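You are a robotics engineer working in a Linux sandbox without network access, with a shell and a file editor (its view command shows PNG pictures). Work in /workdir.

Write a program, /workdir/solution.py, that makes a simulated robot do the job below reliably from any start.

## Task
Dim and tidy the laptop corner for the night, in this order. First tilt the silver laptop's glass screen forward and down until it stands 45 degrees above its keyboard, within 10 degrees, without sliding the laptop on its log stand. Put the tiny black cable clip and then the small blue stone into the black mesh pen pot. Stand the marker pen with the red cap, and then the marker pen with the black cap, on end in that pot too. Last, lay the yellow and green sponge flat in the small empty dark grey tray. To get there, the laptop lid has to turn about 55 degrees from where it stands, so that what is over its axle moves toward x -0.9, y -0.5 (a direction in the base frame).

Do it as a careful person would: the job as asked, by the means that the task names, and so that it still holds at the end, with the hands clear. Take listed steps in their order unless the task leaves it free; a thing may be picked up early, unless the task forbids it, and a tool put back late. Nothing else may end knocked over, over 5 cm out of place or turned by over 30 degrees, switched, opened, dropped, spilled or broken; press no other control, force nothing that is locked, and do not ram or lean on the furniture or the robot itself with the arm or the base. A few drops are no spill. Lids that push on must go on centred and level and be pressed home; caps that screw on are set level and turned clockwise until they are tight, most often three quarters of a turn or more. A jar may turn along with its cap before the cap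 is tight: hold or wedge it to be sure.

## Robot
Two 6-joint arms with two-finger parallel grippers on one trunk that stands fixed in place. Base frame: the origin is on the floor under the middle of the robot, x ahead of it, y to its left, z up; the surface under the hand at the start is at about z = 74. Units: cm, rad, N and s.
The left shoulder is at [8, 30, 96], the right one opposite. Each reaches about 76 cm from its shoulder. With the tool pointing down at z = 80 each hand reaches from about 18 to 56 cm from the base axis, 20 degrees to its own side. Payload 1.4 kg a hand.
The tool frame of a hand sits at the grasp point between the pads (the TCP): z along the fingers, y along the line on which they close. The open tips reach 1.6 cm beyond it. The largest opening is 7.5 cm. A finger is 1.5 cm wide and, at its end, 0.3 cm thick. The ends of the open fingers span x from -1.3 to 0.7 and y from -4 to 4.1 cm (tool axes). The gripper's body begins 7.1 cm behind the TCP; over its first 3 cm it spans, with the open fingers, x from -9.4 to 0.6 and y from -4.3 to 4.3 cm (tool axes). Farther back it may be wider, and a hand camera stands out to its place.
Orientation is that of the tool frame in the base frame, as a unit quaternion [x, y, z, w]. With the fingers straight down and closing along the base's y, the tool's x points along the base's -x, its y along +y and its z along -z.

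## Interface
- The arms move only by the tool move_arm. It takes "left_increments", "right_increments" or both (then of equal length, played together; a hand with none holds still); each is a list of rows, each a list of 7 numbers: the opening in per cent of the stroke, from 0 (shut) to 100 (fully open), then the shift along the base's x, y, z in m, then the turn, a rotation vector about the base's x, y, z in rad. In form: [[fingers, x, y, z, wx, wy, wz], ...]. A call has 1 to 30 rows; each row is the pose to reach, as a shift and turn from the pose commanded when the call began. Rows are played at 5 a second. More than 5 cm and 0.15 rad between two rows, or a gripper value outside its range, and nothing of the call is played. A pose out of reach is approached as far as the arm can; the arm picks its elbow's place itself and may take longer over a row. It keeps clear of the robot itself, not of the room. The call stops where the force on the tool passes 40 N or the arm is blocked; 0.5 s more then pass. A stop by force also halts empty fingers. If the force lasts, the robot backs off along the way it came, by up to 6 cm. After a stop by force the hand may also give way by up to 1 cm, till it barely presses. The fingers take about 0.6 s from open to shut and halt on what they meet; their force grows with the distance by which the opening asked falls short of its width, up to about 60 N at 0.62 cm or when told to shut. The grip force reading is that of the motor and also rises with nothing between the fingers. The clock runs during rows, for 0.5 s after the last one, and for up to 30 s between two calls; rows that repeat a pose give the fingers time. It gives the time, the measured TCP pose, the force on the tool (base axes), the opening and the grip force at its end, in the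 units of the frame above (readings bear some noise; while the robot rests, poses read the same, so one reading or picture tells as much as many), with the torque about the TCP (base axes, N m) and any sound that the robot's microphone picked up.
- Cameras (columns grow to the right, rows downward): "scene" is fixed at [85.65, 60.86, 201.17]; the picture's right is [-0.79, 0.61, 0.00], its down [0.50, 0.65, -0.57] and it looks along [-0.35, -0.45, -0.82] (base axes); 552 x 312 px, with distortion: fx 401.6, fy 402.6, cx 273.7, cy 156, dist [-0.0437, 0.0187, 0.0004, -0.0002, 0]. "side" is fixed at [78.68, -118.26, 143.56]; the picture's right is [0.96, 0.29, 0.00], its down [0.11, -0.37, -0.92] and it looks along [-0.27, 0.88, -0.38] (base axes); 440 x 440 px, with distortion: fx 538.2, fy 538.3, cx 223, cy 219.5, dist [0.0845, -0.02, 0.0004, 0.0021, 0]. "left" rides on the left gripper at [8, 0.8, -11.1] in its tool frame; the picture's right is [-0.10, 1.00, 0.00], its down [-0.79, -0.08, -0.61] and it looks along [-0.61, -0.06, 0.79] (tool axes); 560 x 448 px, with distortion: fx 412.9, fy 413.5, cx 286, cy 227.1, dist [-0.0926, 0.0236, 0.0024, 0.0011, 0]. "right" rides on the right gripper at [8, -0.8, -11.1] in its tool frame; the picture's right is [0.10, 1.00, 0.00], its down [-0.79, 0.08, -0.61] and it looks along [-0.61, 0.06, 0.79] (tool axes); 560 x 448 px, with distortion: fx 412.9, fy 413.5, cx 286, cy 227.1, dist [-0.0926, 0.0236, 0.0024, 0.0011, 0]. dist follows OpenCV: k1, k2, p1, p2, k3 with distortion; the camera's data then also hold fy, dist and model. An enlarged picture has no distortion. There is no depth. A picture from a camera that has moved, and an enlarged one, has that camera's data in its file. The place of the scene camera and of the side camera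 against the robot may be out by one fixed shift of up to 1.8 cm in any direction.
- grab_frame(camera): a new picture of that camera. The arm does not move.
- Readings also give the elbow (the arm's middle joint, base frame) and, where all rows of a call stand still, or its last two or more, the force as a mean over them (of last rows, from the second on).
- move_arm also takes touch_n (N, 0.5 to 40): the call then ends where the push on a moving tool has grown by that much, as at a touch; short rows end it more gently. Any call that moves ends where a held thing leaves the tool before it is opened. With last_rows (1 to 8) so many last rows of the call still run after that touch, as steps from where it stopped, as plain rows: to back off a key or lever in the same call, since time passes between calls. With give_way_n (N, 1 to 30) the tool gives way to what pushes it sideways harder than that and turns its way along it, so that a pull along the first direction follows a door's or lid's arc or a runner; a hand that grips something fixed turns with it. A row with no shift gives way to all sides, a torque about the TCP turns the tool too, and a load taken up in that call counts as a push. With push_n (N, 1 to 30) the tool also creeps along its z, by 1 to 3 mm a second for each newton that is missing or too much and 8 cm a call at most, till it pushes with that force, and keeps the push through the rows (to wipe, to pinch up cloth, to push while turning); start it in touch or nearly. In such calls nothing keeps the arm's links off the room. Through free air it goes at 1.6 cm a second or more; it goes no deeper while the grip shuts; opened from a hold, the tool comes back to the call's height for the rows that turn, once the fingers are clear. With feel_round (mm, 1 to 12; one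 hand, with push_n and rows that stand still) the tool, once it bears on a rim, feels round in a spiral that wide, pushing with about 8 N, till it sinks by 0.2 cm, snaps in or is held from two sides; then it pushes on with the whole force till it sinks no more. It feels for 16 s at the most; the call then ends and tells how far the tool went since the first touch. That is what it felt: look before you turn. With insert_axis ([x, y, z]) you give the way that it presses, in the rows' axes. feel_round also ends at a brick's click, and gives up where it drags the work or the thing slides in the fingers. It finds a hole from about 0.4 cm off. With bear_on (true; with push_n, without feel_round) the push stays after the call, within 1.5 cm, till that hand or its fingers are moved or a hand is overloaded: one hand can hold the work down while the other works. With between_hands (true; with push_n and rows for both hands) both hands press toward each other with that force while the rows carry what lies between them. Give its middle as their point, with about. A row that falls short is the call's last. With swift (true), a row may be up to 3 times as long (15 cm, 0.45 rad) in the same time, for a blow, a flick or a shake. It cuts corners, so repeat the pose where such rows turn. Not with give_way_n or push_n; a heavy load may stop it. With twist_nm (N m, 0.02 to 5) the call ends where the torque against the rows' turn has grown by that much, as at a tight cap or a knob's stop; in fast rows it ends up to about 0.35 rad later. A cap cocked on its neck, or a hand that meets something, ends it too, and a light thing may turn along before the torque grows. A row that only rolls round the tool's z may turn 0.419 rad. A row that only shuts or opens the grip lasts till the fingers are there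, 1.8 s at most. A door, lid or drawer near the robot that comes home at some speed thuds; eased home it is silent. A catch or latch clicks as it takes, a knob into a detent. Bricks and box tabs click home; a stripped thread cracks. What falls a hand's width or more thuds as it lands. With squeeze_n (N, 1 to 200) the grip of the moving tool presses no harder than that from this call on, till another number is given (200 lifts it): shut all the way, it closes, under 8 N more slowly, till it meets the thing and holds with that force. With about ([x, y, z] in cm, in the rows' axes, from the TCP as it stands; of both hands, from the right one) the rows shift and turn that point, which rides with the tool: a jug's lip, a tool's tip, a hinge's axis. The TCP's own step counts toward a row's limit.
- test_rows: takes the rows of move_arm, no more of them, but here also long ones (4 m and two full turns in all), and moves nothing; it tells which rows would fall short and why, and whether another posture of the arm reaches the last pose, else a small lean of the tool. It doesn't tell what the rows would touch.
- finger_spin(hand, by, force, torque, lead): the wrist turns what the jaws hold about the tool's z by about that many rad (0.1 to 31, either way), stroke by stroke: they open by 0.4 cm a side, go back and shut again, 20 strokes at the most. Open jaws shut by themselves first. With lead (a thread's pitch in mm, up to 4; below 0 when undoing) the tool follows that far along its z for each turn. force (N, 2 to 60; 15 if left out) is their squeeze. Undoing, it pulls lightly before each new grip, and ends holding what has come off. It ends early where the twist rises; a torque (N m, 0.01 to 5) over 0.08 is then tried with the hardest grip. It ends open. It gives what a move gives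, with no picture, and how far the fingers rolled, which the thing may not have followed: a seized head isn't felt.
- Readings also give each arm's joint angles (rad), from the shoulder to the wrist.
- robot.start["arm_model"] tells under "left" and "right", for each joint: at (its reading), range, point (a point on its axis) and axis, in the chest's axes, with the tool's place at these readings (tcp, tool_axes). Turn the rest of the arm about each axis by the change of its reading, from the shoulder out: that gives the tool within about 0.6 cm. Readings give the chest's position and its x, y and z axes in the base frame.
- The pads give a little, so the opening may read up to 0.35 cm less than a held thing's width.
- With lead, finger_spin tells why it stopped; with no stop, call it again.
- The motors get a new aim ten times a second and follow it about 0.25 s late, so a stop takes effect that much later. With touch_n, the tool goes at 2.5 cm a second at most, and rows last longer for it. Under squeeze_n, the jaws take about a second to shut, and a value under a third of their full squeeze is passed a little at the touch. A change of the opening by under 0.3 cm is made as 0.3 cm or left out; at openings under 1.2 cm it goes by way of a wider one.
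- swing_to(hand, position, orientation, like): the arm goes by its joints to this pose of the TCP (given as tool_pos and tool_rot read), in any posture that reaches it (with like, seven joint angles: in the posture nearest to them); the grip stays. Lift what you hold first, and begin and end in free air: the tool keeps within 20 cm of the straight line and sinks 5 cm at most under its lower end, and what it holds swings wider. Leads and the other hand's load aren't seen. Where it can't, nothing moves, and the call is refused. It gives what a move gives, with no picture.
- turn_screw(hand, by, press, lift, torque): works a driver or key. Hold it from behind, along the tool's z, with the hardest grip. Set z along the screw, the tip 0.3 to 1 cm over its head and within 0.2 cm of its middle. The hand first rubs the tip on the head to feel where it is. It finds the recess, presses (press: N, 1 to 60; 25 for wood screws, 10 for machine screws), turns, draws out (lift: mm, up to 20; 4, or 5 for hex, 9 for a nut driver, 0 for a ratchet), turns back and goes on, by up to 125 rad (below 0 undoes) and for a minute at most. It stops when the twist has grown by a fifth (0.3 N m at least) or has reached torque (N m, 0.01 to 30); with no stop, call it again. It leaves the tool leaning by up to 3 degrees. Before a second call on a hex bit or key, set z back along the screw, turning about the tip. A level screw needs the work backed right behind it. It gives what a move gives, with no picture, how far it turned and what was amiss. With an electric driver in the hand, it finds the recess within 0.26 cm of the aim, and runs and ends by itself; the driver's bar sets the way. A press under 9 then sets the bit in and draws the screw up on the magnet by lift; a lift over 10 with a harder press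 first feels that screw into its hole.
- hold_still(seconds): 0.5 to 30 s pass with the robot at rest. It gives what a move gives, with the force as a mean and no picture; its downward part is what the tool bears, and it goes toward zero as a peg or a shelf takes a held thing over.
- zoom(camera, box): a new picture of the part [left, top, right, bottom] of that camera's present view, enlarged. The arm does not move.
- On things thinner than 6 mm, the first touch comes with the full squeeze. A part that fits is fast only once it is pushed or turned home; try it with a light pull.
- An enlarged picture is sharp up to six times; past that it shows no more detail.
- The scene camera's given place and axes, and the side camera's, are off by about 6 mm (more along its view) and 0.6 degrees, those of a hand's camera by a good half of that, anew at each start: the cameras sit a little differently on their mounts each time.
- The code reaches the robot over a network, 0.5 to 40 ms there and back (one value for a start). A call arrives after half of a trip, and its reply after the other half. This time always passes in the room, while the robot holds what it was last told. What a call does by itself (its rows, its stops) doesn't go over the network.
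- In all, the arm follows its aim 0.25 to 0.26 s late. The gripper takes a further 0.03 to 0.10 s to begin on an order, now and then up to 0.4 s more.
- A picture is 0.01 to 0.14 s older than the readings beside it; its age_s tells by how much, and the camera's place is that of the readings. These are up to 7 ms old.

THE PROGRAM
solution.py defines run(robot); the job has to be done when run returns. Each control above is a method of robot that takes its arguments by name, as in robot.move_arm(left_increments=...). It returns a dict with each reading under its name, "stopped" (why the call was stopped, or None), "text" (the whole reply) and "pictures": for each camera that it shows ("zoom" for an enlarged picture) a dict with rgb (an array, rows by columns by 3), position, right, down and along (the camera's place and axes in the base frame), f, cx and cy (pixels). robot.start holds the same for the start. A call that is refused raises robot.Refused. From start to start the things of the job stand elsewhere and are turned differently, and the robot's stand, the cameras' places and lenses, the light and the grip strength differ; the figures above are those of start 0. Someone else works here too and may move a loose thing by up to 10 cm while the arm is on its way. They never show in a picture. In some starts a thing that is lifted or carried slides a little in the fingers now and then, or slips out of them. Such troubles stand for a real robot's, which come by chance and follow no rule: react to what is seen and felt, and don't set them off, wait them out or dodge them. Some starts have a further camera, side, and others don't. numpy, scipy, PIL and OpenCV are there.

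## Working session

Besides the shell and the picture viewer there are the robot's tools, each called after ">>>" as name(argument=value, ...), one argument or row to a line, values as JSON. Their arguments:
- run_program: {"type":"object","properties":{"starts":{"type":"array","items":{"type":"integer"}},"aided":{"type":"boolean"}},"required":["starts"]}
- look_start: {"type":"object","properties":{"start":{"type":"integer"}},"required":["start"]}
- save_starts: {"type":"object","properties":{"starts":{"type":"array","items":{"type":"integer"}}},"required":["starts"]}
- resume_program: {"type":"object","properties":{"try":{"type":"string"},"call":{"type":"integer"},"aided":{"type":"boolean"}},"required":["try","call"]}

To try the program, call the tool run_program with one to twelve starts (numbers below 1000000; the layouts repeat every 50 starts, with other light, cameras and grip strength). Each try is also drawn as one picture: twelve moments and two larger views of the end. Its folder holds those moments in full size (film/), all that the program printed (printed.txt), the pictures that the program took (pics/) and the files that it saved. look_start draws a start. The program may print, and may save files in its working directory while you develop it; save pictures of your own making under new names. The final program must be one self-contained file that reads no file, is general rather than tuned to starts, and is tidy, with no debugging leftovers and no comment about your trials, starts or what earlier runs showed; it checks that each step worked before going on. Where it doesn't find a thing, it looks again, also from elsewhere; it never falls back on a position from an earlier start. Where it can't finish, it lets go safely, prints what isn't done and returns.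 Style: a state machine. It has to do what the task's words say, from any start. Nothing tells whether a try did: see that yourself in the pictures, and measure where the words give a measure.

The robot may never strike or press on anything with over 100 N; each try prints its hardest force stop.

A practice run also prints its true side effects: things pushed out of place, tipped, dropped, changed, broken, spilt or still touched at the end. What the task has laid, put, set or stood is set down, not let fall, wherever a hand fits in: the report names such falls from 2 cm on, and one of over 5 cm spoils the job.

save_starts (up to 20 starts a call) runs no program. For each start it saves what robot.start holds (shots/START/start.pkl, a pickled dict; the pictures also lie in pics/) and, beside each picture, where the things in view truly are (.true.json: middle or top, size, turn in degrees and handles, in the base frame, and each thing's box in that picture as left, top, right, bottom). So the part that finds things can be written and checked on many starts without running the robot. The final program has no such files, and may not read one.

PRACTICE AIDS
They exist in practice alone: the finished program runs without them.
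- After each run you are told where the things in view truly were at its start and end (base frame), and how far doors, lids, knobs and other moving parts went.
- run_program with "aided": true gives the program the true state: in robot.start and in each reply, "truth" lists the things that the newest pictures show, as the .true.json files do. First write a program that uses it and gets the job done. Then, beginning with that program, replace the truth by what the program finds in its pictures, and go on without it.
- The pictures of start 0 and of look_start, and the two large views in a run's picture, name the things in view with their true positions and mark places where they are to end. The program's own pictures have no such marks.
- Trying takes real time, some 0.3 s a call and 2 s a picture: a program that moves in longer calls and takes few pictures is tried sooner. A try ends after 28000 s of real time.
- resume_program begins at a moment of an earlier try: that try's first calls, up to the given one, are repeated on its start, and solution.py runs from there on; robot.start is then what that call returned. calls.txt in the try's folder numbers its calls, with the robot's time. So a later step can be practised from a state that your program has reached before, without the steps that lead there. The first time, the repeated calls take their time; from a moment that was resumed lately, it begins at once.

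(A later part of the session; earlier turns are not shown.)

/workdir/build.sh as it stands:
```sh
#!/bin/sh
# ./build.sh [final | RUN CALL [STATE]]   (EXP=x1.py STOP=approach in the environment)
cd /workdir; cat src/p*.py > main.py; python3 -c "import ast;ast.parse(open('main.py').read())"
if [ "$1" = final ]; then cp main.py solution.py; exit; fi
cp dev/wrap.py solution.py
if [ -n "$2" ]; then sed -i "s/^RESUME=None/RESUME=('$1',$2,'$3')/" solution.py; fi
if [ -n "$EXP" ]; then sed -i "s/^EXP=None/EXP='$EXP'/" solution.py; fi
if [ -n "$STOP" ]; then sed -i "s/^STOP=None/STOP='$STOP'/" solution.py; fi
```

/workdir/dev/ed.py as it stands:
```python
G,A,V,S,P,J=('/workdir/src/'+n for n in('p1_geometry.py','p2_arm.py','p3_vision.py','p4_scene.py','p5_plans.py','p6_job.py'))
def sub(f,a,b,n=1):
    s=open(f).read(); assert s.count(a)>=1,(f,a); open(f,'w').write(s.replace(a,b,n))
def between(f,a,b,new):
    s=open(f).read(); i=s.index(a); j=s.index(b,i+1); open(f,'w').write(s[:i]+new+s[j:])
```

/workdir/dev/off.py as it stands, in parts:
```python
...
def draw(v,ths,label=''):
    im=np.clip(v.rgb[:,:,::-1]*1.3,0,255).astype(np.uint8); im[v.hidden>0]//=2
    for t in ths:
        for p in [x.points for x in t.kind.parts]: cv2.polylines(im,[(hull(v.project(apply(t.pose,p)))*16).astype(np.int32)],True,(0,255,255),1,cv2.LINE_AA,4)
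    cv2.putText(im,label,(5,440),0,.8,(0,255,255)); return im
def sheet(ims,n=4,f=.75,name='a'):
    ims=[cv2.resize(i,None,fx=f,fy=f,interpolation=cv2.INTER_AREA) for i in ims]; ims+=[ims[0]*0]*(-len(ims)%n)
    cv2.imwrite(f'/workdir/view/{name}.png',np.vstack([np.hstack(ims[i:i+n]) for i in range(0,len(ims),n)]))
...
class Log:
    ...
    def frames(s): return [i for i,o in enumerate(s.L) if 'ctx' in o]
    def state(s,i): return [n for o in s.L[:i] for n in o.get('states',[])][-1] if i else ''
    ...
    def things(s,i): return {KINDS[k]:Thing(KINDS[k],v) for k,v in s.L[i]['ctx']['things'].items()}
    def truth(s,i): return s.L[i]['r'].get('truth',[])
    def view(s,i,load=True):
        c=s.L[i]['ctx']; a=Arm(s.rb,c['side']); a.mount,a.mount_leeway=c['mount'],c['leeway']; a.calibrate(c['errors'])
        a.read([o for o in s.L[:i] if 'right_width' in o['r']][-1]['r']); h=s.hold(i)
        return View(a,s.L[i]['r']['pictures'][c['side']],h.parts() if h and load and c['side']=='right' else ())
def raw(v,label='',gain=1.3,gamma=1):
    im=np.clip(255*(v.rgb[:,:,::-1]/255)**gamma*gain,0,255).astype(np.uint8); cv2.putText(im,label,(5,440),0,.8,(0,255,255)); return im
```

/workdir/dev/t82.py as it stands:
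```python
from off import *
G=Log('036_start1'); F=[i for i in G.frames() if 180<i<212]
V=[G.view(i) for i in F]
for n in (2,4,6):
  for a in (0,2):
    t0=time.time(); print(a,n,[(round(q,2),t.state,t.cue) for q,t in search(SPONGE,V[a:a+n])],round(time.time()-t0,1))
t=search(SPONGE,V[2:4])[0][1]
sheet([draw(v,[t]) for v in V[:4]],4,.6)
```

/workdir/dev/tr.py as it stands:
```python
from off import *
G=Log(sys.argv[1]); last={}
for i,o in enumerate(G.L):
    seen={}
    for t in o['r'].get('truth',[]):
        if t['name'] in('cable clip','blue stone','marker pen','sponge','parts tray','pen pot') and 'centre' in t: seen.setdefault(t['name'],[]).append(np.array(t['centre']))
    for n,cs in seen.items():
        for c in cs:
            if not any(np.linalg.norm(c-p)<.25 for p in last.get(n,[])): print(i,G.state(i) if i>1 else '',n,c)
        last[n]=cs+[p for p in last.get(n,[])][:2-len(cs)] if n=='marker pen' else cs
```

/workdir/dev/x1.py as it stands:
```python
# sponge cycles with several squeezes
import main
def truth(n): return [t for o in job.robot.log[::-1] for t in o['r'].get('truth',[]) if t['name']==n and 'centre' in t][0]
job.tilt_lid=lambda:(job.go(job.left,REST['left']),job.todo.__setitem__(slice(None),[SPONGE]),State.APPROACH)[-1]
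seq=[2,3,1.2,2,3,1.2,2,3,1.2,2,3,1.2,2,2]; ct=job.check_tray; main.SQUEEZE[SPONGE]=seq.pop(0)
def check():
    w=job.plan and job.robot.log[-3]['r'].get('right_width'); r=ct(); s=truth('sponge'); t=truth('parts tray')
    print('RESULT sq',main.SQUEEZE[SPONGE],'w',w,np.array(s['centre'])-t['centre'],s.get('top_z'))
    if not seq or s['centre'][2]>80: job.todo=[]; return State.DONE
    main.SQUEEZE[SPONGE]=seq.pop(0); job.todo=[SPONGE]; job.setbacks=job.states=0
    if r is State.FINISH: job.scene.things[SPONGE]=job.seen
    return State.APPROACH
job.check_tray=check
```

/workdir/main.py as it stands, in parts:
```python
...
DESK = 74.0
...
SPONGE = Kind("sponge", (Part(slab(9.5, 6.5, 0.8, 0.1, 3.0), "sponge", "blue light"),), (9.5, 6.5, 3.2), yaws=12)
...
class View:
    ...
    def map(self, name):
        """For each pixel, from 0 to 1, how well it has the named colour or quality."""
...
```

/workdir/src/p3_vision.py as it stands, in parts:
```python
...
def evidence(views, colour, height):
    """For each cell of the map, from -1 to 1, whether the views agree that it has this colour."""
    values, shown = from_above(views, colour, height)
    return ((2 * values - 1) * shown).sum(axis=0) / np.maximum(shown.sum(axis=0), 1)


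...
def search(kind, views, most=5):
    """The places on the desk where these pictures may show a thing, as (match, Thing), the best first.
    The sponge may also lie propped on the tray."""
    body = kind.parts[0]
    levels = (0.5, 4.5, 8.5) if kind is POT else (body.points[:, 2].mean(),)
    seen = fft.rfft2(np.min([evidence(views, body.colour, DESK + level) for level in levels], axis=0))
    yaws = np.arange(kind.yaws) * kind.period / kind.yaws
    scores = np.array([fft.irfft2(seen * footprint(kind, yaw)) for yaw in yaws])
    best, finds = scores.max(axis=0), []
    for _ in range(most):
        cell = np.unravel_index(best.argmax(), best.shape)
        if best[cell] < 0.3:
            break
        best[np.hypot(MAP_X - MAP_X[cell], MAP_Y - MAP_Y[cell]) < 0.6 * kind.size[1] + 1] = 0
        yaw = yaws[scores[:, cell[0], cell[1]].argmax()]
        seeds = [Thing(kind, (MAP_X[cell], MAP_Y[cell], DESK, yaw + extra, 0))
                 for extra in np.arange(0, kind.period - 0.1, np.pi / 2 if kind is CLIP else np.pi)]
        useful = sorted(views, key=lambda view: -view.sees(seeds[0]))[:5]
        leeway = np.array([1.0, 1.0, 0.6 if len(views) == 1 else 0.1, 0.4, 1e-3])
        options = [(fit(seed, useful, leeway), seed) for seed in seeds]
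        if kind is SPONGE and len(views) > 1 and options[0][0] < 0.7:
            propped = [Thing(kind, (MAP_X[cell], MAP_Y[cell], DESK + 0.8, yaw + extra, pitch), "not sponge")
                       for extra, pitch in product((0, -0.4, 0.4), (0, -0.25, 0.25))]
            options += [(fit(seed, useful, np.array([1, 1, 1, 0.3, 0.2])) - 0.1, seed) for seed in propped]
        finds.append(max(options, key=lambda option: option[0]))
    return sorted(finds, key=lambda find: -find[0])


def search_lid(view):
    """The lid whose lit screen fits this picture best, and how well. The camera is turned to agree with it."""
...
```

```bash
cd /workdir/dev; python3 tr.py 036_start4 | grep tray | cut -c1-100; cat > t87.py <<'E'
from off import *
G=Log('032_start28'); F=G.frames()
V=[G.view(i) for i in F[:8]]
print([ (t['centre']) for t in G.truth(F[0]) if t['name']=='sponge'])
r=search(SPONGE,V); print([(round(q,2),x.state,x.cue) for q,x in r])
W=[G.view(i) for i in F if 161<i<190]
for n in (2,4,8): print([(round(q,2),x.state,x.cue) for q,x in search(SPONGE,W[:n])])
t=r[0][1] if r else G.things(F[-4]).get(SPONGE)
ims=[draw(v,[t]) for v in V[:8]]; m=[cv2.cvtColor((v.map('sponge')*255).astype(np.uint8),cv2.COLOR_GRAY2BGR) for v in V[:4]]
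sheet(ims+m,4,.55)
E
python3 t87.py
```

```text
35 approach parts tray [ 56.  -22.   74.8]
163 aim parts tray [ 58.3 -22.7  74.8]
183 stand parts tray [ 58.2 -22.3  74.8]
218 lay parts tray [ 57.7 -22.3  74.8]
[[34.0, -7.6, 75.6]]
[(np.float64(0.47), array([ 67.04, -63.18,  75.44,   0.09,   0.02]), 'not sponge'), (np.float64(0.36), array([35.83, -4.57, 74.05,  1.61, -0.  ]), None), (np.float64(0.23), array([34.49, -9.14, 74.01,  0.05,  0.  ]), None), (np.float64(0.04), array([14.79, -7.49, 74.  ,  1.6 , -0.  ]), None), (np.float64(0.0), array([36.33, 11.52, 74.  ,  1.43, -0.  ]), None)]
[(np.float64(0.75), array([33.5 , -6.77, 73.74,  1.63, -0.  ]), 'not sponge'), (np.float64(0.42), array([33.59, -8.5 , 73.84,  1.63, -0.02]), 'not sponge')]
[(np.float64(0.75), array([33.5 , -6.77, 73.74,  1.63, -0.  ]), 'not sponge'), (np.float64(0.41), array([33.52, -8.19, 73.81,  1.67, -0.12]), 'not sponge'), (np.float64(0.0), array([65.69,  8.59, 74.  ,  0.8 ,  0.  ]), None)]
[(np.float64(0.57), array([33.63, -6.84, 73.86,  1.62, -0.02]), 'not sponge'), (np.float64(0.48), array([ 62.72, -61.71,  74.71,   1.88,   0.2 ]), 'not sponge'), (np.float64(0.26), array([ 33.72, -10.33,  74.31,   1.6 ,   0.09]), 'not sponge'), (np.float64(0.0), array([36.6 , 12.6 , 74.  ,  1.31,  0.  ]), None), (np.float64(0.0), array([14.7 , -6.9 , 74.  ,  1.83,  0.  ]), None)]
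```

View /workdir/view/a.png

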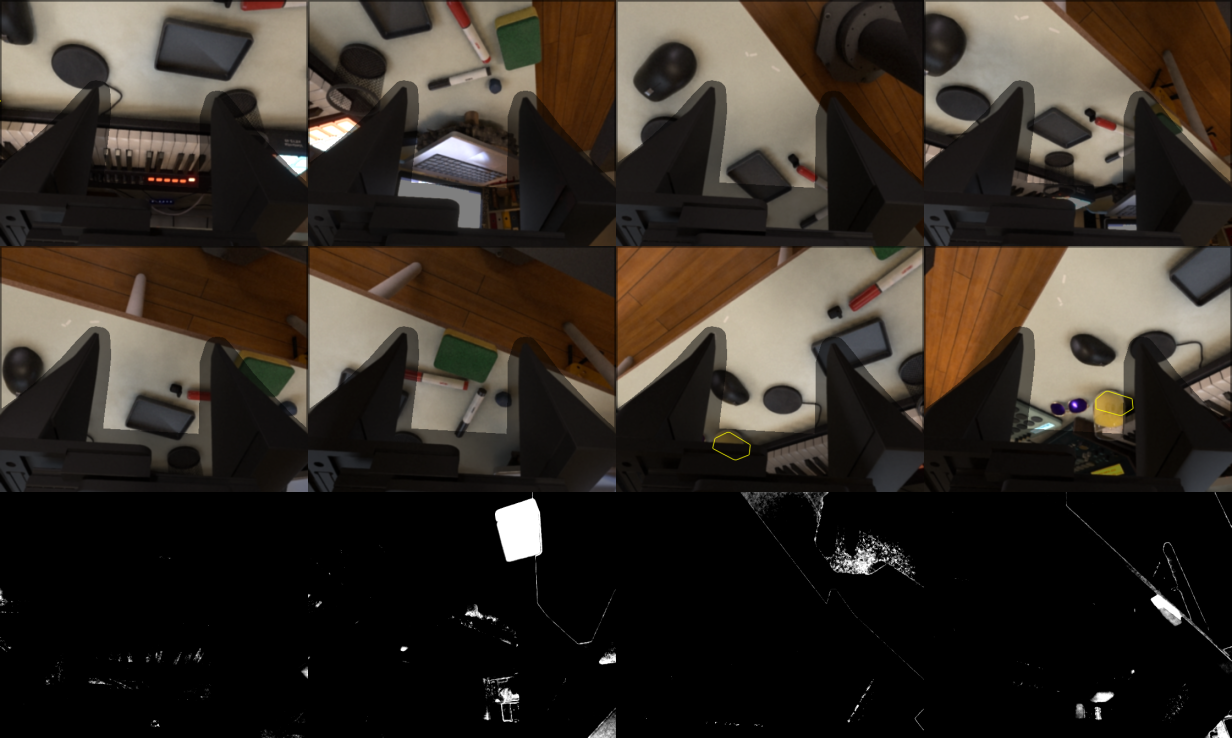

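```bash
cd /workdir; cat > /tmp/e.py <<'E'
from ed import *
sub(V,"if kind is SPONGE and len(views) > 1 and options[0][0] < 0.7:",'if kind is SPONGE and len(views) > 1 and options[0][0] < 0.7 and evidence(views, "green", DESK + 3)[cell] > 0:')
sub(V,"The sponge may also lie propped on the tray.","The sponge, told by its green pad, may also lie propped on the tray or at the desk's edge.")
E
PYTHONPATH=dev python3 /tmp/e.py; ./build.sh; cd dev; python3 t87.py | cut -c1-300; python3 t82.py | cut -c1-150
```

```text
[[34.0, -7.6, 75.6]]
[(np.float64(0.45), array([ 67.33, -63.04,  74.01,   0.14,  -0.  ]), None), (np.float64(0.36), array([35.83, -4.57, 74.05,  1.61, -0.  ]), None), (np.float64(0.23), array([34.49, -9.14, 74.01,  0.05,  0.  ]), None), (np.float64(0.04), array([14.79, -7.49, 74.  ,  1.6 , -0.  ]), None), (np.float64(0.
[(np.float64(0.75), array([33.5 , -6.77, 73.74,  1.63, -0.  ]), 'not sponge'), (np.float64(0.42), array([33.59, -8.5 , 73.84,  1.63, -0.02]), 'not sponge')]
[(np.float64(0.75), array([33.5 , -6.77, 73.74,  1.63, -0.  ]), 'not sponge'), (np.float64(0.41), array([33.52, -8.19, 73.81,  1.67, -0.12]), 'not sponge'), (np.float64(0.0), array([65.69,  8.59, 74.  ,  0.8 ,  0.  ]), None)]
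[(np.float64(0.57), array([33.63, -6.84, 73.86,  1.62, -0.02]), 'not sponge'), (np.float64(0.45), array([ 62.4 , -62.41,  74.  ,   2.01,  -0.  ]), None), (np.float64(0.26), array([ 33.72, -10.33,  74.31,   1.6 ,   0.09]), 'not sponge'), (np.float64(0.0), array([36.6 , 12.6 , 74.  ,  1.31,  0.  ]), N
0 2 [(np.float64(0.75), array([ 51.12, -29.73,  75.06,   0.06,   0.28]), 'not sponge'), (np.float64(0.21), array([ 56.26, -30.55,  73.82,   1.49,   0.
2 2 [(np.float64(0.88), array([ 50.77, -29.52,  74.89,   0.07,   0.23]), 'not sponge'), (np.float64(0.21), array([ 53.11, -27.9 ,  73.99,   0.72,   0.
0 4 [(np.float64(0.15), array([ 49.03, -28.53,  74.22,   1.47,  -0.13]), 'not sponge'), (np.float64(0.13), array([ 54.65, -28.8 ,  74.09,   2.09,   0.
2 4 [(np.float64(0.76), array([ 50.98, -29.4 ,  74.82,   0.06,   0.24]), 'not sponge'), (np.float64(0.17), array([ 55.2 , -28.77,  73.96,   1.56,  -0.
0 6 [(np.float64(0.68), array([ 50.89, -29.51,  75.23,   0.06,   0.28]), 'not sponge'), (np.float64(0.12), array([ 54.62, -28.77,  74.04,   2.11,   0.
2 6 [(np.float64(0.75), array([ 51.07, -29.43,  75.01,   0.07,   0.29]), 'not sponge'), (np.float64(0.25), array([ 55.63, -28.53,  74.07,   1.5 ,  -0.
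```

>>> run_program(
  starts=[52,55,59,65,66,68],
  aided=true,
)

```text
start 52: the program ran to its end; ended at 771 s after 299 calls; force stops 0; side effects: none; picture: runs/040_start52/film.png
truly, at the start (base frame, cm): laptop lid middle [59.0, 32.9, 95.8], turned to 100.1 degrees (shut 0.0, open 125.0); cable clip middle [37.0, -15.1, 75.1], turned 9.0 degrees; pen pot middle [53.3, -4.5, 78.9], turned -93.0 degrees; blue stone middle [30.6, 1.4, 75.2], turned 147.0 degrees; marker pen middle [43.9, -23.6, 74.9], turned 147.0 degrees; pen pot top [53.3, -4.5, 74.4], turned -93.0 degrees; marker pen middle [42.8, -5.2, 74.9], turned -113.0 degrees; sponge middle [32.4, -7.5, 75.6]; parts tray top [56.0, -17.0, 74.3], turned -90.0 degrees; laptop control key middle [39.7, 37.0, 84.2], slid to -0.0 (shut 0.0, open 0.2); laptop caps key middle [43.5, 39.2, 84.2], slid to -0.0 (shut 0.0, open 0.2); laptop tab key middle [45.3, 40.2, 84.2], slid to -0.0 (shut 0.0, open 0.2); laptop shift key middle [42.1, 37.1, 84.2], slid to -0.0 (shut 0.0, open 0.2); laptop function key middle [40.8, 35.1, 84.2], slid to -0.0 (shut 0.0, open 0.2); laptop a key middle [44.6, 37.3, 84.2], slid to -0.0 (shut 0.0, open 0.2); charging pad middle [51.2, -40.0, 74.5], turned -90.0 degrees
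truly, at the end (base frame, cm): laptop lid middle [50.7, 28.1, 93.0], turned to 47.0 degrees (shut 0.0, open 125.0); cable clip middle [55.5, -5.3, 75.2], turned -165.0 degrees; pen pot middle [53.4, -4.1, 78.9], turned -91.0 degrees; blue stone middle [52.9, -1.9, 75.6], turned 19.0 degrees; marker pen middle [54.2, -6.0, 81.2], turned 138.0 degrees; pen pot top [53.4, -4.1, 74.4], turned -91.0 degrees; marker pen middle [51.5, -4.5, 81.1], turned 32.0 degrees; sponge middle [55.5, -17.0, 76.0]; parts tray top [56.0, -17.0, 74.3], turned -90.0 degrees; laptop caps key middle [43.4, 39.1, 84.2], slid to -0.0 (shut 0.0, open 0.2); computer mouse middle [41.5, -48.1, 76.1], turned -92.0 degrees; computer mouse scroll wheel middle [44.2, -47.9, 76.7], turned to -0.0 degrees (shut 0.0, open 360.0); charging pad middle [51.2, -40.0, 74.5], turned -90.0 degrees; laptop space key middle [45.8, 26.5, 84.2], slid to -0.0 (shut 0.0, open 0.2); laptop middle [47.9, 24.5, 83.5], turned -60.0 degrees; laptop n key middle [49.3, 24.8, 84.2], slid to -0.0 (shut 0.0, open 0.2)
truly, parts that move: laptop lid turns from 0 (shut) to 125 (open) degrees: 100.1 at the start, 47 to 100.1 on the way, 47 at the end; laptop control key slides from 0 (shut) to 2 (open) mm: -0 at the start, -0 to -0 on the way, -0 at the end; laptop caps key slides from 0 (shut) to 2 (open) mm: -0 at the start, -0 to -0 on the way, -0 at the end; laptop tab key slides from 0 (shut) to 2 (open) mm: -0 at the start, -0 to -0 on the way, -0 at the end; laptop shift key slides from 0 (shut) to 2 (open) mm: -0 at the start, -0 to -0 on the way, -0 at the end; laptop function key slides from 0 (shut) to 2 (open) mm: -0 at the start, -0 to -0 on the way, -0 at the end; laptop a key slides from 0 (shut) to 2 (open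) mm: -0 at the start, -0 to -0 on the way, -0 at the end; laptop q key slides from 0 (shut) to 2 (open) mm: -0 at the start, -0 to -0 on the way, -0 at the end
{'OPENBLAS_NUM_THREADS': '1', 'OMP_NUM_THREADS': '1'} 2
Setback in STAND: a pose is out of reach
cpu 142 calls 300 MB 569

start 55: the program ran to its end; ended at 451 s after 181 calls; force stops 0; side effects: none; picture: runs/040_start55/film.png
truly, at the start (base frame, cm): laptop lid middle [59.0, 27.9, 95.8], turned to 100.1 degrees (shut 0.0, open 125.0); cable clip middle [28.3, -19.7, 75.1], turned 159.0 degrees; pen pot middle [57.0, -7.0, 78.9], turned -90.0 degrees; blue stone middle [40.1, -2.8, 75.2], turned 6.0 degrees; marker pen middle [40.3, -27.2, 74.9], turned -60.0 degrees; pen pot top [57.0, -7.0, 74.4], turned -90.0 degrees; marker pen middle [46.0, -10.0, 74.9], turned -90.0 degrees; sponge middle [37.1, -13.8, 75.6]; parts tray top [54.5, -27.8, 74.3], turned 5.0 degrees; laptop function key middle [40.8, 30.1, 84.2], slid to -0.0 (shut 0.0, open 0.2); laptop control key middle [39.7, 32.0, 84.2], slid to -0.0 (shut 0.0, open 0.2); laptop alt key middle [41.9, 28.2, 84.2], slid to -0.0 (shut 0.0, open 0.2); laptop shift key middle [42.1, 32.1, 84.2], slid to -0.0 (shut 0.0, open 0.2); laptop z key middle [43.8, 29.3, 84.2], slid to -0.0 (shut 0.0, open 0.2); laptop a key middle [44.6, 32.3, 84.2], slid to -0.0 (shut 0.0, open 0.2); laptop caps key middle [43.5, 34.2, 84.2], slid to -0.0 (shut 0.0, open 0.2)
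truly, at the end (base frame, cm): laptop lid middle [50.7, 23.2, 93.1], turned to 47.9 degrees (shut 0.0, open 125.0); cable clip middle [59.0, -6.7, 75.5], turned 100.0 degrees; pen pot middle [56.4, -7.1, 78.9], turned -89.0 degrees; blue stone middle [56.1, -8.5, 75.8], turned -143.0 degrees; marker pen middle [56.9, -5.7, 81.1], turned 29.0 degrees; pen pot top [56.4, -7.1, 74.4], turned -89.0 degrees; marker pen middle [54.4, -6.2, 81.1], turned 28.0 degrees; sponge middle [54.3, -28.0, 76.0]; parts tray top [54.5, -27.8, 74.3], turned 5.0 degrees; laptop shift key middle [42.1, 32.1, 84.2], slid to -0.0 (shut 0.0, open 0.2); computer mouse middle [41.5, -53.1, 76.1], turned -92.0 degrees; computer mouse scroll wheel middle [44.2, -52.9, 76.7], turned to -0.0 degrees (shut 0.0, open 360.0); charging pad middle [51.2, -45.0, 74.5], turned -90.0 degrees; parts tray middle [54.5, -27.8, 74.8], turned 5.0 degrees; laptop space key middle [45.7, 21.6, 84.2], slid to -0.0 (shut 0.0, open 0.2); laptop b key middle [48.2, 21.7, 84.2], slid to -0.0 (shut 0.0, open 0.2)
truly, parts that move: laptop lid turns from 0 (shut) to 125 (open) degrees: 100.1 at the start, 47.9 to 100.1 on the way, 47.9 at the end; laptop function key slides from 0 (shut) to 2 (open) mm: -0 at the start, -0 to -0 on the way, -0 at the end; laptop control key slides from 0 (shut) to 2 (open) mm: -0 at the start, -0 to -0 on the way, -0 at the end; laptop alt key slides from 0 (shut) to 2 (open) mm: -0 at the start, -0 to -0 on the way, -0 at the end; laptop shift key slides from 0 (shut) to 2 (open) mm: -0 at the start, -0 to -0 on the way, -0 at the end; laptop z key slides from 0 (shut) to 2 (open) mm: -0 at the start, -0 to -0 on the way, -0 at the end; laptop a key slides from 0 (shut) to 2 (open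) mm: -0 at the start, -0 to -0 on the way, -0 at the end; laptop caps key slides from 0 (shut) to 2 (open) mm: -0 at the start, -0 to -0 on the way, -0 at the end
{'OPENBLAS_NUM_THREADS': '1', 'OMP_NUM_THREADS': '1'} 2
cpu 79 calls 182 MB 432

start 59: the program ran to its end; ended at 479 s after 191 calls; force stops 0; side effects: none; picture: runs/040_start59/film.png
truly, at the start (base frame, cm): laptop lid middle [59.0, 27.9, 95.8], turned to 100.1 degrees (shut 0.0, open 125.0); cable clip middle [29.6, -34.2, 75.1], turned 74.0 degrees; pen pot middle [57.0, -7.0, 78.9], turned -90.0 degrees; blue stone middle [31.1, -3.5, 75.2], turned 146.0 degrees; marker pen middle [32.8, -28.1, 74.9], turned 171.0 degrees; pen pot top [57.0, -7.0, 74.4], turned -90.0 degrees; marker pen middle [44.9, -6.3, 74.9], turned 12.0 degrees; sponge middle [39.9, -16.6, 75.6]; parts tray top [54.0, -27.7, 74.3], turned -84.0 degrees; laptop function key middle [40.8, 30.1, 84.2], slid to -0.0 (shut 0.0, open 0.2); laptop control key middle [39.7, 32.0, 84.2], slid to -0.0 (shut 0.0, open 0.2); laptop alt key middle [41.9, 28.2, 84.2], slid to -0.0 (shut 0.0, open 0.2); laptop shift key middle [42.1, 32.1, 84.2], slid to -0.0 (shut 0.0, open 0.2); laptop z key middle [43.8, 29.3, 84.2], slid to -0.0 (shut 0.0, open 0.2); laptop a key middle [44.6, 32.3, 84.2], slid to -0.0 (shut 0.0, open 0.2); laptop x key middle [44.9, 27.4, 84.2], slid to -0.0 (shut 0.0, open 0.2)
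truly, at the end (base frame, cm): laptop lid middle [50.9, 23.2, 93.2], turned to 48.9 degrees (shut 0.0, open 125.0); cable clip middle [57.9, -8.5, 75.5], turned -173.0 degrees; pen pot middle [57.0, -6.2, 78.9], turned -94.0 degrees; blue stone middle [58.6, -5.3, 75.6], turned -145.0 degrees; marker pen middle [57.9, -5.0, 80.8], turned -172.0 degrees; pen pot top [57.0, -6.2, 74.4], turned -94.0 degrees; marker pen middle [55.0, -7.5, 81.1], turned 30.0 degrees; sponge middle [54.0, -27.3, 76.0]; parts tray top [54.0, -27.7, 74.3], turned -84.0 degrees; computer mouse middle [41.5, -53.1, 76.1], turned -92.0 degrees; computer mouse scroll wheel middle [44.2, -52.9, 76.7], turned to -0.0 degrees (shut 0.0, open 360.0); charging pad middle [51.2, -45.0, 74.5], turned -90.0 degrees; parts tray middle [54.0, -27.7, 74.8], turned -84.0 degrees; laptop middle [47.9, 19.5, 83.5], turned -60.0 degrees; log laptop stand middle [47.1, 19.9, 78.4], turned -60.0 degrees; midi keyboard tenor d key middle [67.6, -30.8, 79.4], turned to -0.0 degrees (shut 0.0, open 3.0)
truly, parts that move: laptop lid turns from 0 (shut) to 125 (open) degrees: 100.1 at the start, 48.9 to 100.1 on the way, 48.9 at the end; laptop function key slides from 0 (shut) to 2 (open) mm: -0 at the start, -0 to -0 on the way, -0 at the end; laptop control key slides from 0 (shut) to 2 (open) mm: -0 at the start, -0 to -0 on the way, -0 at the end; laptop alt key slides from 0 (shut) to 2 (open) mm: -0 at the start, -0 to -0 on the way, -0 at the end; laptop shift key slides from 0 (shut) to 2 (open) mm: -0 at the start, -0 to -0 on the way, -0 at the end; laptop z key slides from 0 (shut) to 2 (open) mm: -0 at the start, -0 to -0 on the way, -0 at the end; laptop a key slides from 0 (shut) to 2 (open) mm: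 -0 at the start, -0 to -0 on the way, -0 at the end; laptop x key slides from 0 (shut) to 2 (open) mm: -0 at the start, -0 to -0 on the way, -0 at the end
{'OPENBLAS_NUM_THREADS': '1', 'OMP_NUM_THREADS': '1'} 2
cpu 80 calls 192 MB 433

start 65: the program ran to its end; ended at 439 s after 178 calls; force stops 0; side effects: none; picture: runs/040_start65/film.png
truly, at the start (base frame, cm): laptop lid middle [64.0, 22.9, 95.8], turned to 100.1 degrees (shut 0.0, open 125.0); cable clip middle [37.2, -32.6, 75.1], turned 133.0 degrees; pen pot middle [62.0, -12.0, 78.9], turned -90.0 degrees; blue stone middle [44.7, -11.2, 75.2], turned 129.0 degrees; marker pen middle [44.8, -40.9, 74.9], turned 44.0 degrees; pen pot top [62.0, -12.0, 74.4], turned -90.0 degrees; marker pen middle [51.0, -15.0, 74.9], turned -90.0 degrees; sponge middle [40.1, -24.8, 75.6]; parts tray top [61.0, -34.3, 74.3], turned 90.0 degrees; laptop control key middle [44.7, 27.0, 84.2], slid to -0.0 (shut 0.0, open 0.2); laptop function key middle [45.8, 25.1, 84.2], slid to -0.0 (shut 0.0, open 0.2); laptop shift key middle [47.1, 27.1, 84.2], slid to -0.0 (shut 0.0, open 0.2); laptop caps key middle [48.5, 29.2, 84.2], slid to -0.0 (shut 0.0, open 0.2); laptop alt key middle [46.9, 23.2, 84.2], slid to -0.0 (shut 0.0, open 0.2); laptop a key middle [49.6, 27.3, 84.2], slid to -0.0 (shut 0.0, open 0.2); laptop tab key middle [50.3, 30.2, 84.2], slid to -0.0 (shut 0.0, open 0.2)
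truly, at the end (base frame, cm): laptop lid middle [55.3, 17.9, 92.6], turned to 44.0 degrees (shut 0.0, open 125.0); cable clip middle [59.9, -12.2, 75.5], turned 46.0 degrees; pen pot middle [61.3, -10.8, 78.9], turned -89.0 degrees; blue stone middle [62.0, -9.4, 75.8], turned 101.0 degrees; marker pen middle [62.6, -12.5, 81.1], turned 20.0 degrees; pen pot top [61.3, -10.8, 74.4], turned -89.0 degrees; marker pen middle [59.3, -10.3, 81.1], turned 21.0 degrees; sponge middle [60.8, -34.3, 76.0]; parts tray top [61.0, -34.3, 74.3], turned 89.0 degrees; laptop shift key middle [47.1, 27.1, 84.2], slid to -0.0 (shut 0.0, open 0.2); computer mouse middle [46.5, -58.1, 76.1], turned -92.0 degrees; computer mouse scroll wheel middle [49.2, -57.9, 76.7], turned to -0.0 degrees (shut 0.0, open 360.0); charging pad middle [56.2, -50.0, 74.5], turned -90.0 degrees; parts tray middle [61.0, -34.3, 74.8], turned 89.0 degrees; laptop space key middle [50.7, 16.6, 84.2], slid to -0.0 (shut 0.0, open 0.2)
truly, parts that move: laptop lid turns from 0 (shut) to 125 (open) degrees: 100.1 at the start, 44 to 100.1 on the way, 44 at the end; laptop control key slides from 0 (shut) to 2 (open) mm: -0 at the start, -0 to -0 on the way, -0 at the end; laptop function key slides from 0 (shut) to 2 (open) mm: -0 at the start, -0 to -0 on the way, -0 at the end; laptop shift key slides from 0 (shut) to 2 (open) mm: -0 at the start, -0 to -0 on the way, -0 at the end; laptop caps key slides from 0 (shut) to 2 (open) mm: -0 at the start, -0 to -0 on the way, -0 at the end; laptop alt key slides from 0 (shut) to 2 (open) mm: -0 at the start, -0 to -0 on the way, -0 at the end; laptop a key slides from 0 (shut) to 2 (open) mm: -0 at the start, -0 to -0 on the way, -0 at the end; laptop tab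 key slides from 0 (shut) to 2 (open) mm: -0 at the start, -0 to -0 on the way, -0 at the end
{'OPENBLAS_NUM_THREADS': '1', 'OMP_NUM_THREADS': '1'} 2
cpu 74 calls 179 MB 425

start 66: the program ran to its end; ended at 506 s after 194 calls; force stops 0; side effects: none; picture: runs/040_start66/film.png
truly, at the start (base frame, cm): laptop lid middle [59.0, 27.9, 95.8], turned to 100.1 degrees (shut 0.0, open 125.0); cable clip middle [39.6, -15.0, 75.1], turned 16.0 degrees; pen pot middle [55.8, -9.2, 78.9], turned -105.0 degrees; blue stone middle [40.2, -4.2, 75.2], turned 52.0 degrees; marker pen middle [35.0, -33.0, 74.9], turned -168.0 degrees; pen pot top [55.8, -9.2, 74.4], turned -105.0 degrees; marker pen middle [48.9, -22.6, 74.9], turned 91.0 degrees; sponge middle [29.9, -8.8, 75.6]; parts tray top [56.0, -22.0, 74.3], turned -90.0 degrees; laptop function key middle [40.8, 30.1, 84.2], slid to -0.0 (shut 0.0, open 0.2); laptop control key middle [39.7, 32.0, 84.2], slid to -0.0 (shut 0.0, open 0.2); laptop alt key middle [41.9, 28.2, 84.2], slid to -0.0 (shut 0.0, open 0.2); laptop shift key middle [42.1, 32.1, 84.2], slid to -0.0 (shut 0.0, open 0.2); laptop z key middle [43.8, 29.3, 84.2], slid to -0.0 (shut 0.0, open 0.2); laptop a key middle [44.6, 32.3, 84.2], slid to -0.0 (shut 0.0, open 0.2); laptop x key middle [44.9, 27.4, 84.2], slid to -0.0 (shut 0.0, open 0.2)
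truly, at the end (base frame, cm): laptop lid middle [50.6, 23.1, 92.9], turned to 46.8 degrees (shut 0.0, open 125.0); cable clip middle [53.5, -10.5, 75.5], turned -146.0 degrees; pen pot middle [55.7, -10.0, 78.9], turned -103.0 degrees; blue stone middle [55.4, -11.7, 76.2], turned 58.0 degrees; marker pen middle [56.1, -8.3, 81.1], turned 18.0 degrees; pen pot top [55.7, -10.0, 74.4], turned -103.0 degrees; marker pen middle [57.5, -11.4, 81.2], turned 93.0 degrees; sponge middle [55.3, -21.9, 76.0]; parts tray top [55.8, -22.1, 74.3], turned -91.0 degrees; computer mouse middle [41.5, -53.1, 76.1], turned -92.0 degrees; computer mouse scroll wheel middle [44.2, -52.9, 76.7], turned to -0.0 degrees (shut 0.0, open 360.0); charging pad middle [51.2, -45.0, 74.5], turned -90.0 degrees; laptop v key middle [47.1, 23.6, 84.2], slid to -0.0 (shut 0.0, open 0.2); laptop space key middle [45.7, 21.6, 84.2], slid to -0.0 (shut 0.0, open 0.2); laptop middle [47.9, 19.5, 83.5], turned -60.0 degrees; parts tray middle [55.8, -22.1, 74.8], turned -91.0 degrees
truly, parts that move: laptop lid turns from 0 (shut) to 125 (open) degrees: 100.1 at the start, 46.8 to 100.1 on the way, 46.8 at the end; laptop function key slides from 0 (shut) to 2 (open) mm: -0 at the start, -0 to -0 on the way, -0 at the end; laptop control key slides from 0 (shut) to 2 (open) mm: -0 at the start, -0 to -0 on the way, -0 at the end; laptop alt key slides from 0 (shut) to 2 (open) mm: -0 at the start, -0 to -0 on the way, -0 at the end; laptop shift key slides from 0 (shut) to 2 (open) mm: -0 at the start, -0 to -0 on the way, -0 at the end; laptop z key slides from 0 (shut) to 2 (open) mm: -0 at the start, -0 to -0 on the way, -0 at the end; laptop a key slides from 0 (shut) to 2 (open) mm: -0 at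 the start, -0 to -0 on the way, -0 at the end; laptop x key slides from 0 (shut) to 2 (open) mm: -0 at the start, -0 to -0 on the way, -0 at the end
{'OPENBLAS_NUM_THREADS': '1', 'OMP_NUM_THREADS': '1'} 2
Setback in APPROACH: the cable clip is not where it was
cpu 92 calls 195 MB 451

start 68: the program ran to its end; ended at 205 s after 98 calls; force stops 0; side effects: none; picture: runs/040_start68/film.png
truly, at the start (base frame, cm): laptop lid middle [59.0, 27.9, 95.8], turned to 100.1 degrees (shut 0.0, open 125.0); cable clip middle [43.0, -28.1, 75.1], turned -4.0 degrees; pen pot middle [57.0, -7.0, 78.9], turned -90.0 degrees; blue stone middle [30.4, -3.4, 75.2], turned 129.0 degrees; marker pen middle [32.0, -28.9, 74.9], turned -13.0 degrees; pen pot top [57.0, -7.0, 74.4], turned -90.0 degrees; marker pen middle [43.6, -17.5, 74.9], turned 61.0 degrees; sponge middle [32.5, -15.9, 75.6]; parts tray top [56.5, -19.9, 74.3], turned -94.0 degrees; laptop function key middle [40.8, 30.1, 84.2], slid to -0.0 (shut 0.0, open 0.2); laptop control key middle [39.7, 32.0, 84.2], slid to -0.0 (shut 0.0, open 0.2); laptop shift key middle [42.1, 32.1, 84.2], slid to -0.0 (shut 0.0, open 0.2); laptop alt key middle [41.9, 28.2, 84.2], slid to -0.0 (shut 0.0, open 0.2); laptop z key middle [43.8, 29.3, 84.2], slid to -0.0 (shut 0.0, open 0.2); laptop a key middle [44.6, 32.3, 84.2], slid to -0.0 (shut 0.0, open 0.2); laptop caps key middle [43.5, 34.2, 84.2], slid to -0.0 (shut 0.0, open 0.2)
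truly, at the end (base frame, cm): laptop lid middle [50.7, 23.1, 93.0], turned to 47.5 degrees (shut 0.0, open 125.0); cable clip middle [43.0, -28.1, 75.1], turned -4.0 degrees; pen pot middle [57.0, -7.0, 78.9], turned -90.0 degrees; blue stone middle [30.4, -3.4, 75.2], turned 129.0 degrees; marker pen middle [32.0, -28.9, 74.9], turned -13.0 degrees; pen pot top [57.0, -7.0, 74.4], turned -90.0 degrees; marker pen middle [43.6, -17.5, 74.9], turned 61.0 degrees; sponge middle [32.5, -15.9, 75.6]; parts tray top [56.5, -19.9, 74.3], turned -94.0 degrees; laptop tab key middle [45.3, 35.2, 84.2], slid to -0.0 (shut 0.0, open 0.2); laptop escape key middle [47.2, 36.3, 84.2], slid to -0.0 (shut 0.0, open 0.2); laptop q key middle [46.4, 33.3, 84.2], slid to -0.0 (shut 0.0, open 0.2); computer mouse middle [41.5, -53.1, 76.1], turned -92.0 degrees; laptop one key middle [48.3, 34.4, 84.2], slid to -0.0 (shut 0.0, open 0.2); laptop s key middle [45.6, 30.4, 84.2], slid to -0.0 (shut 0.0, open 0.2); computer mouse scroll wheel middle [44.2, -52.9, 76.7], turned to -0.0 degrees (shut 0.0, open 360.0)
truly, parts that move: laptop lid turns from 0 (shut) to 125 (open) degrees: 100.1 at the start, 47.5 to 100.1 on the way, 47.5 at the end; laptop function key slides from 0 (shut) to 2 (open) mm: -0 at the start, -0 to -0 on the way, -0 at the end; laptop control key slides from 0 (shut) to 2 (open) mm: -0 at the start, -0 to -0 on the way, -0 at the end; laptop shift key slides from 0 (shut) to 2 (open) mm: -0 at the start, -0 to -0 on the way, -0 at the end; laptop alt key slides from 0 (shut) to 2 (open) mm: -0 at the start, -0 to -0 on the way, -0 at the end; laptop z key slides from 0 (shut) to 2 (open) mm: -0 at the start, -0 to -0 on the way, -0 at the end; laptop a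 key slides from 0 (shut) to 2 (open) mm: -0 at the start, -0 to -0 on the way, -0 at the end; laptop caps key slides from 0 (shut) to 2 (open) mm: -0 at the start, -0 to -0 on the way, -0 at the end
{'OPENBLAS_NUM_THREADS': '1', 'OMP_NUM_THREADS': '1'} 2
Setback in FIND_LID: the right camera does not show the laptop's screen
Setback in FIND_LID: the right camera does not show the laptop's screen
Setback in FIND_LID: the right camera does not show the laptop's screen
Setback in FIND_LID: the right camera does not show the laptop's screen
Setback in FIND_LID: the right camera does not show the laptop's screen
Setback in FIND_LID: the right camera does not show the laptop's screen
Setback in CHECK_LID: the laptop's screen does not show
Setback in CHECK_LID: the laptop's screen does not show
Setback in CHECK_LID: the laptop's screen does not show
[96 t199] finish Not done: tilt the laptop's screen to 45 degrees.
Not done: put the cable clip into the pot.
Not done: put the blue stone into the pot.
Not done: stand the marker with the red cap in the pot.
Not done: stand the marker with the black cap in the pot.
Not done: lay the sponge in the tray.
cpu 33 calls 99 MB 336
```

```bash
cd /workdir/dev; cut -c1-200 ../runs/040_start68/trace.txt | head -12; cat > t88.py <<'E'
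from off import *
G=Log('040_start68'); F=[i for i in G.frames() if G.state(i) in('find_lid','check_lid')]; print(F)
ims=[];ms=[]
for i in F[:3]+F[-3:]:
    v=G.view(i); q,l=search_lid(v); print(i,round(q,2),l and l.state, np.percentile(v.rgb.min(axis=2),[90,95,99]))
    ims.append(raw(v,str(i),1)); ms.append(cv2.cvtColor((v.map('glow')*255).astype(np.uint8),cv2.COLOR_GRAY2BGR))
sheet(ims[:3]+ms[:3]+ims[3:],3,.7)
E
python3 t88.py
```

```text
[0 t0] survey [17 t28] find_lid Setback in FIND_LID: the right camera does not show the laptop's screen
[24 t60] recover [24 t60] find_lid Setback in FIND_LID: the right camera does not show the laptop's screen
[30 t69] recover [30 t69] find_lid Setback in FIND_LID: the right camera does not show the laptop's screen
[36 t77] recover [36 t77] find_lid Setback in FIND_LID: the right camera does not show the laptop's screen
[42 t85] recover [42 t85] find_lid Setback in FIND_LID: the right camera does not show the laptop's screen
[48 t94] recover [48 t94] find_lid Setback in FIND_LID: the right camera does not show the laptop's screen
[54 t102] recover [54 t102] find_lid [64 t110] tilt_lid [70 t110] check_lid Setback in CHECK_LID: the laptop's screen does not show
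[76 t157] recover [77 t157] tilt_lid [83 t157] check_lid Setback in CHECK_LID: the laptop's screen does not show
[89 t188] recover [90 t188] check_lid Setback in CHECK_LID: the laptop's screen does not show
[96 t199] finish Not done: tilt the laptop's screen to 45 degrees.
Not done: put the cable clip into the pot.
Not done: put the blue stone into the pot.
[20, 22, 24, 26, 28, 30, 32, 34, 36, 38, 40, 42, 44, 46, 48, 50, 52, 54, 56, 58, 60, 62, 64, 72, 74, 76, 85, 87, 89, 92, 94, 96]
20 0.0 None [ 65. 178. 180.]
22 0.0 None [106. 181. 183.]
24 0.0 None [ 87. 181. 183.]
92 0.0 None [ 94. 184. 187.]
94 0.0 None [109. 171. 173.]
96 0.0 None [ 66. 180. 183.]
```

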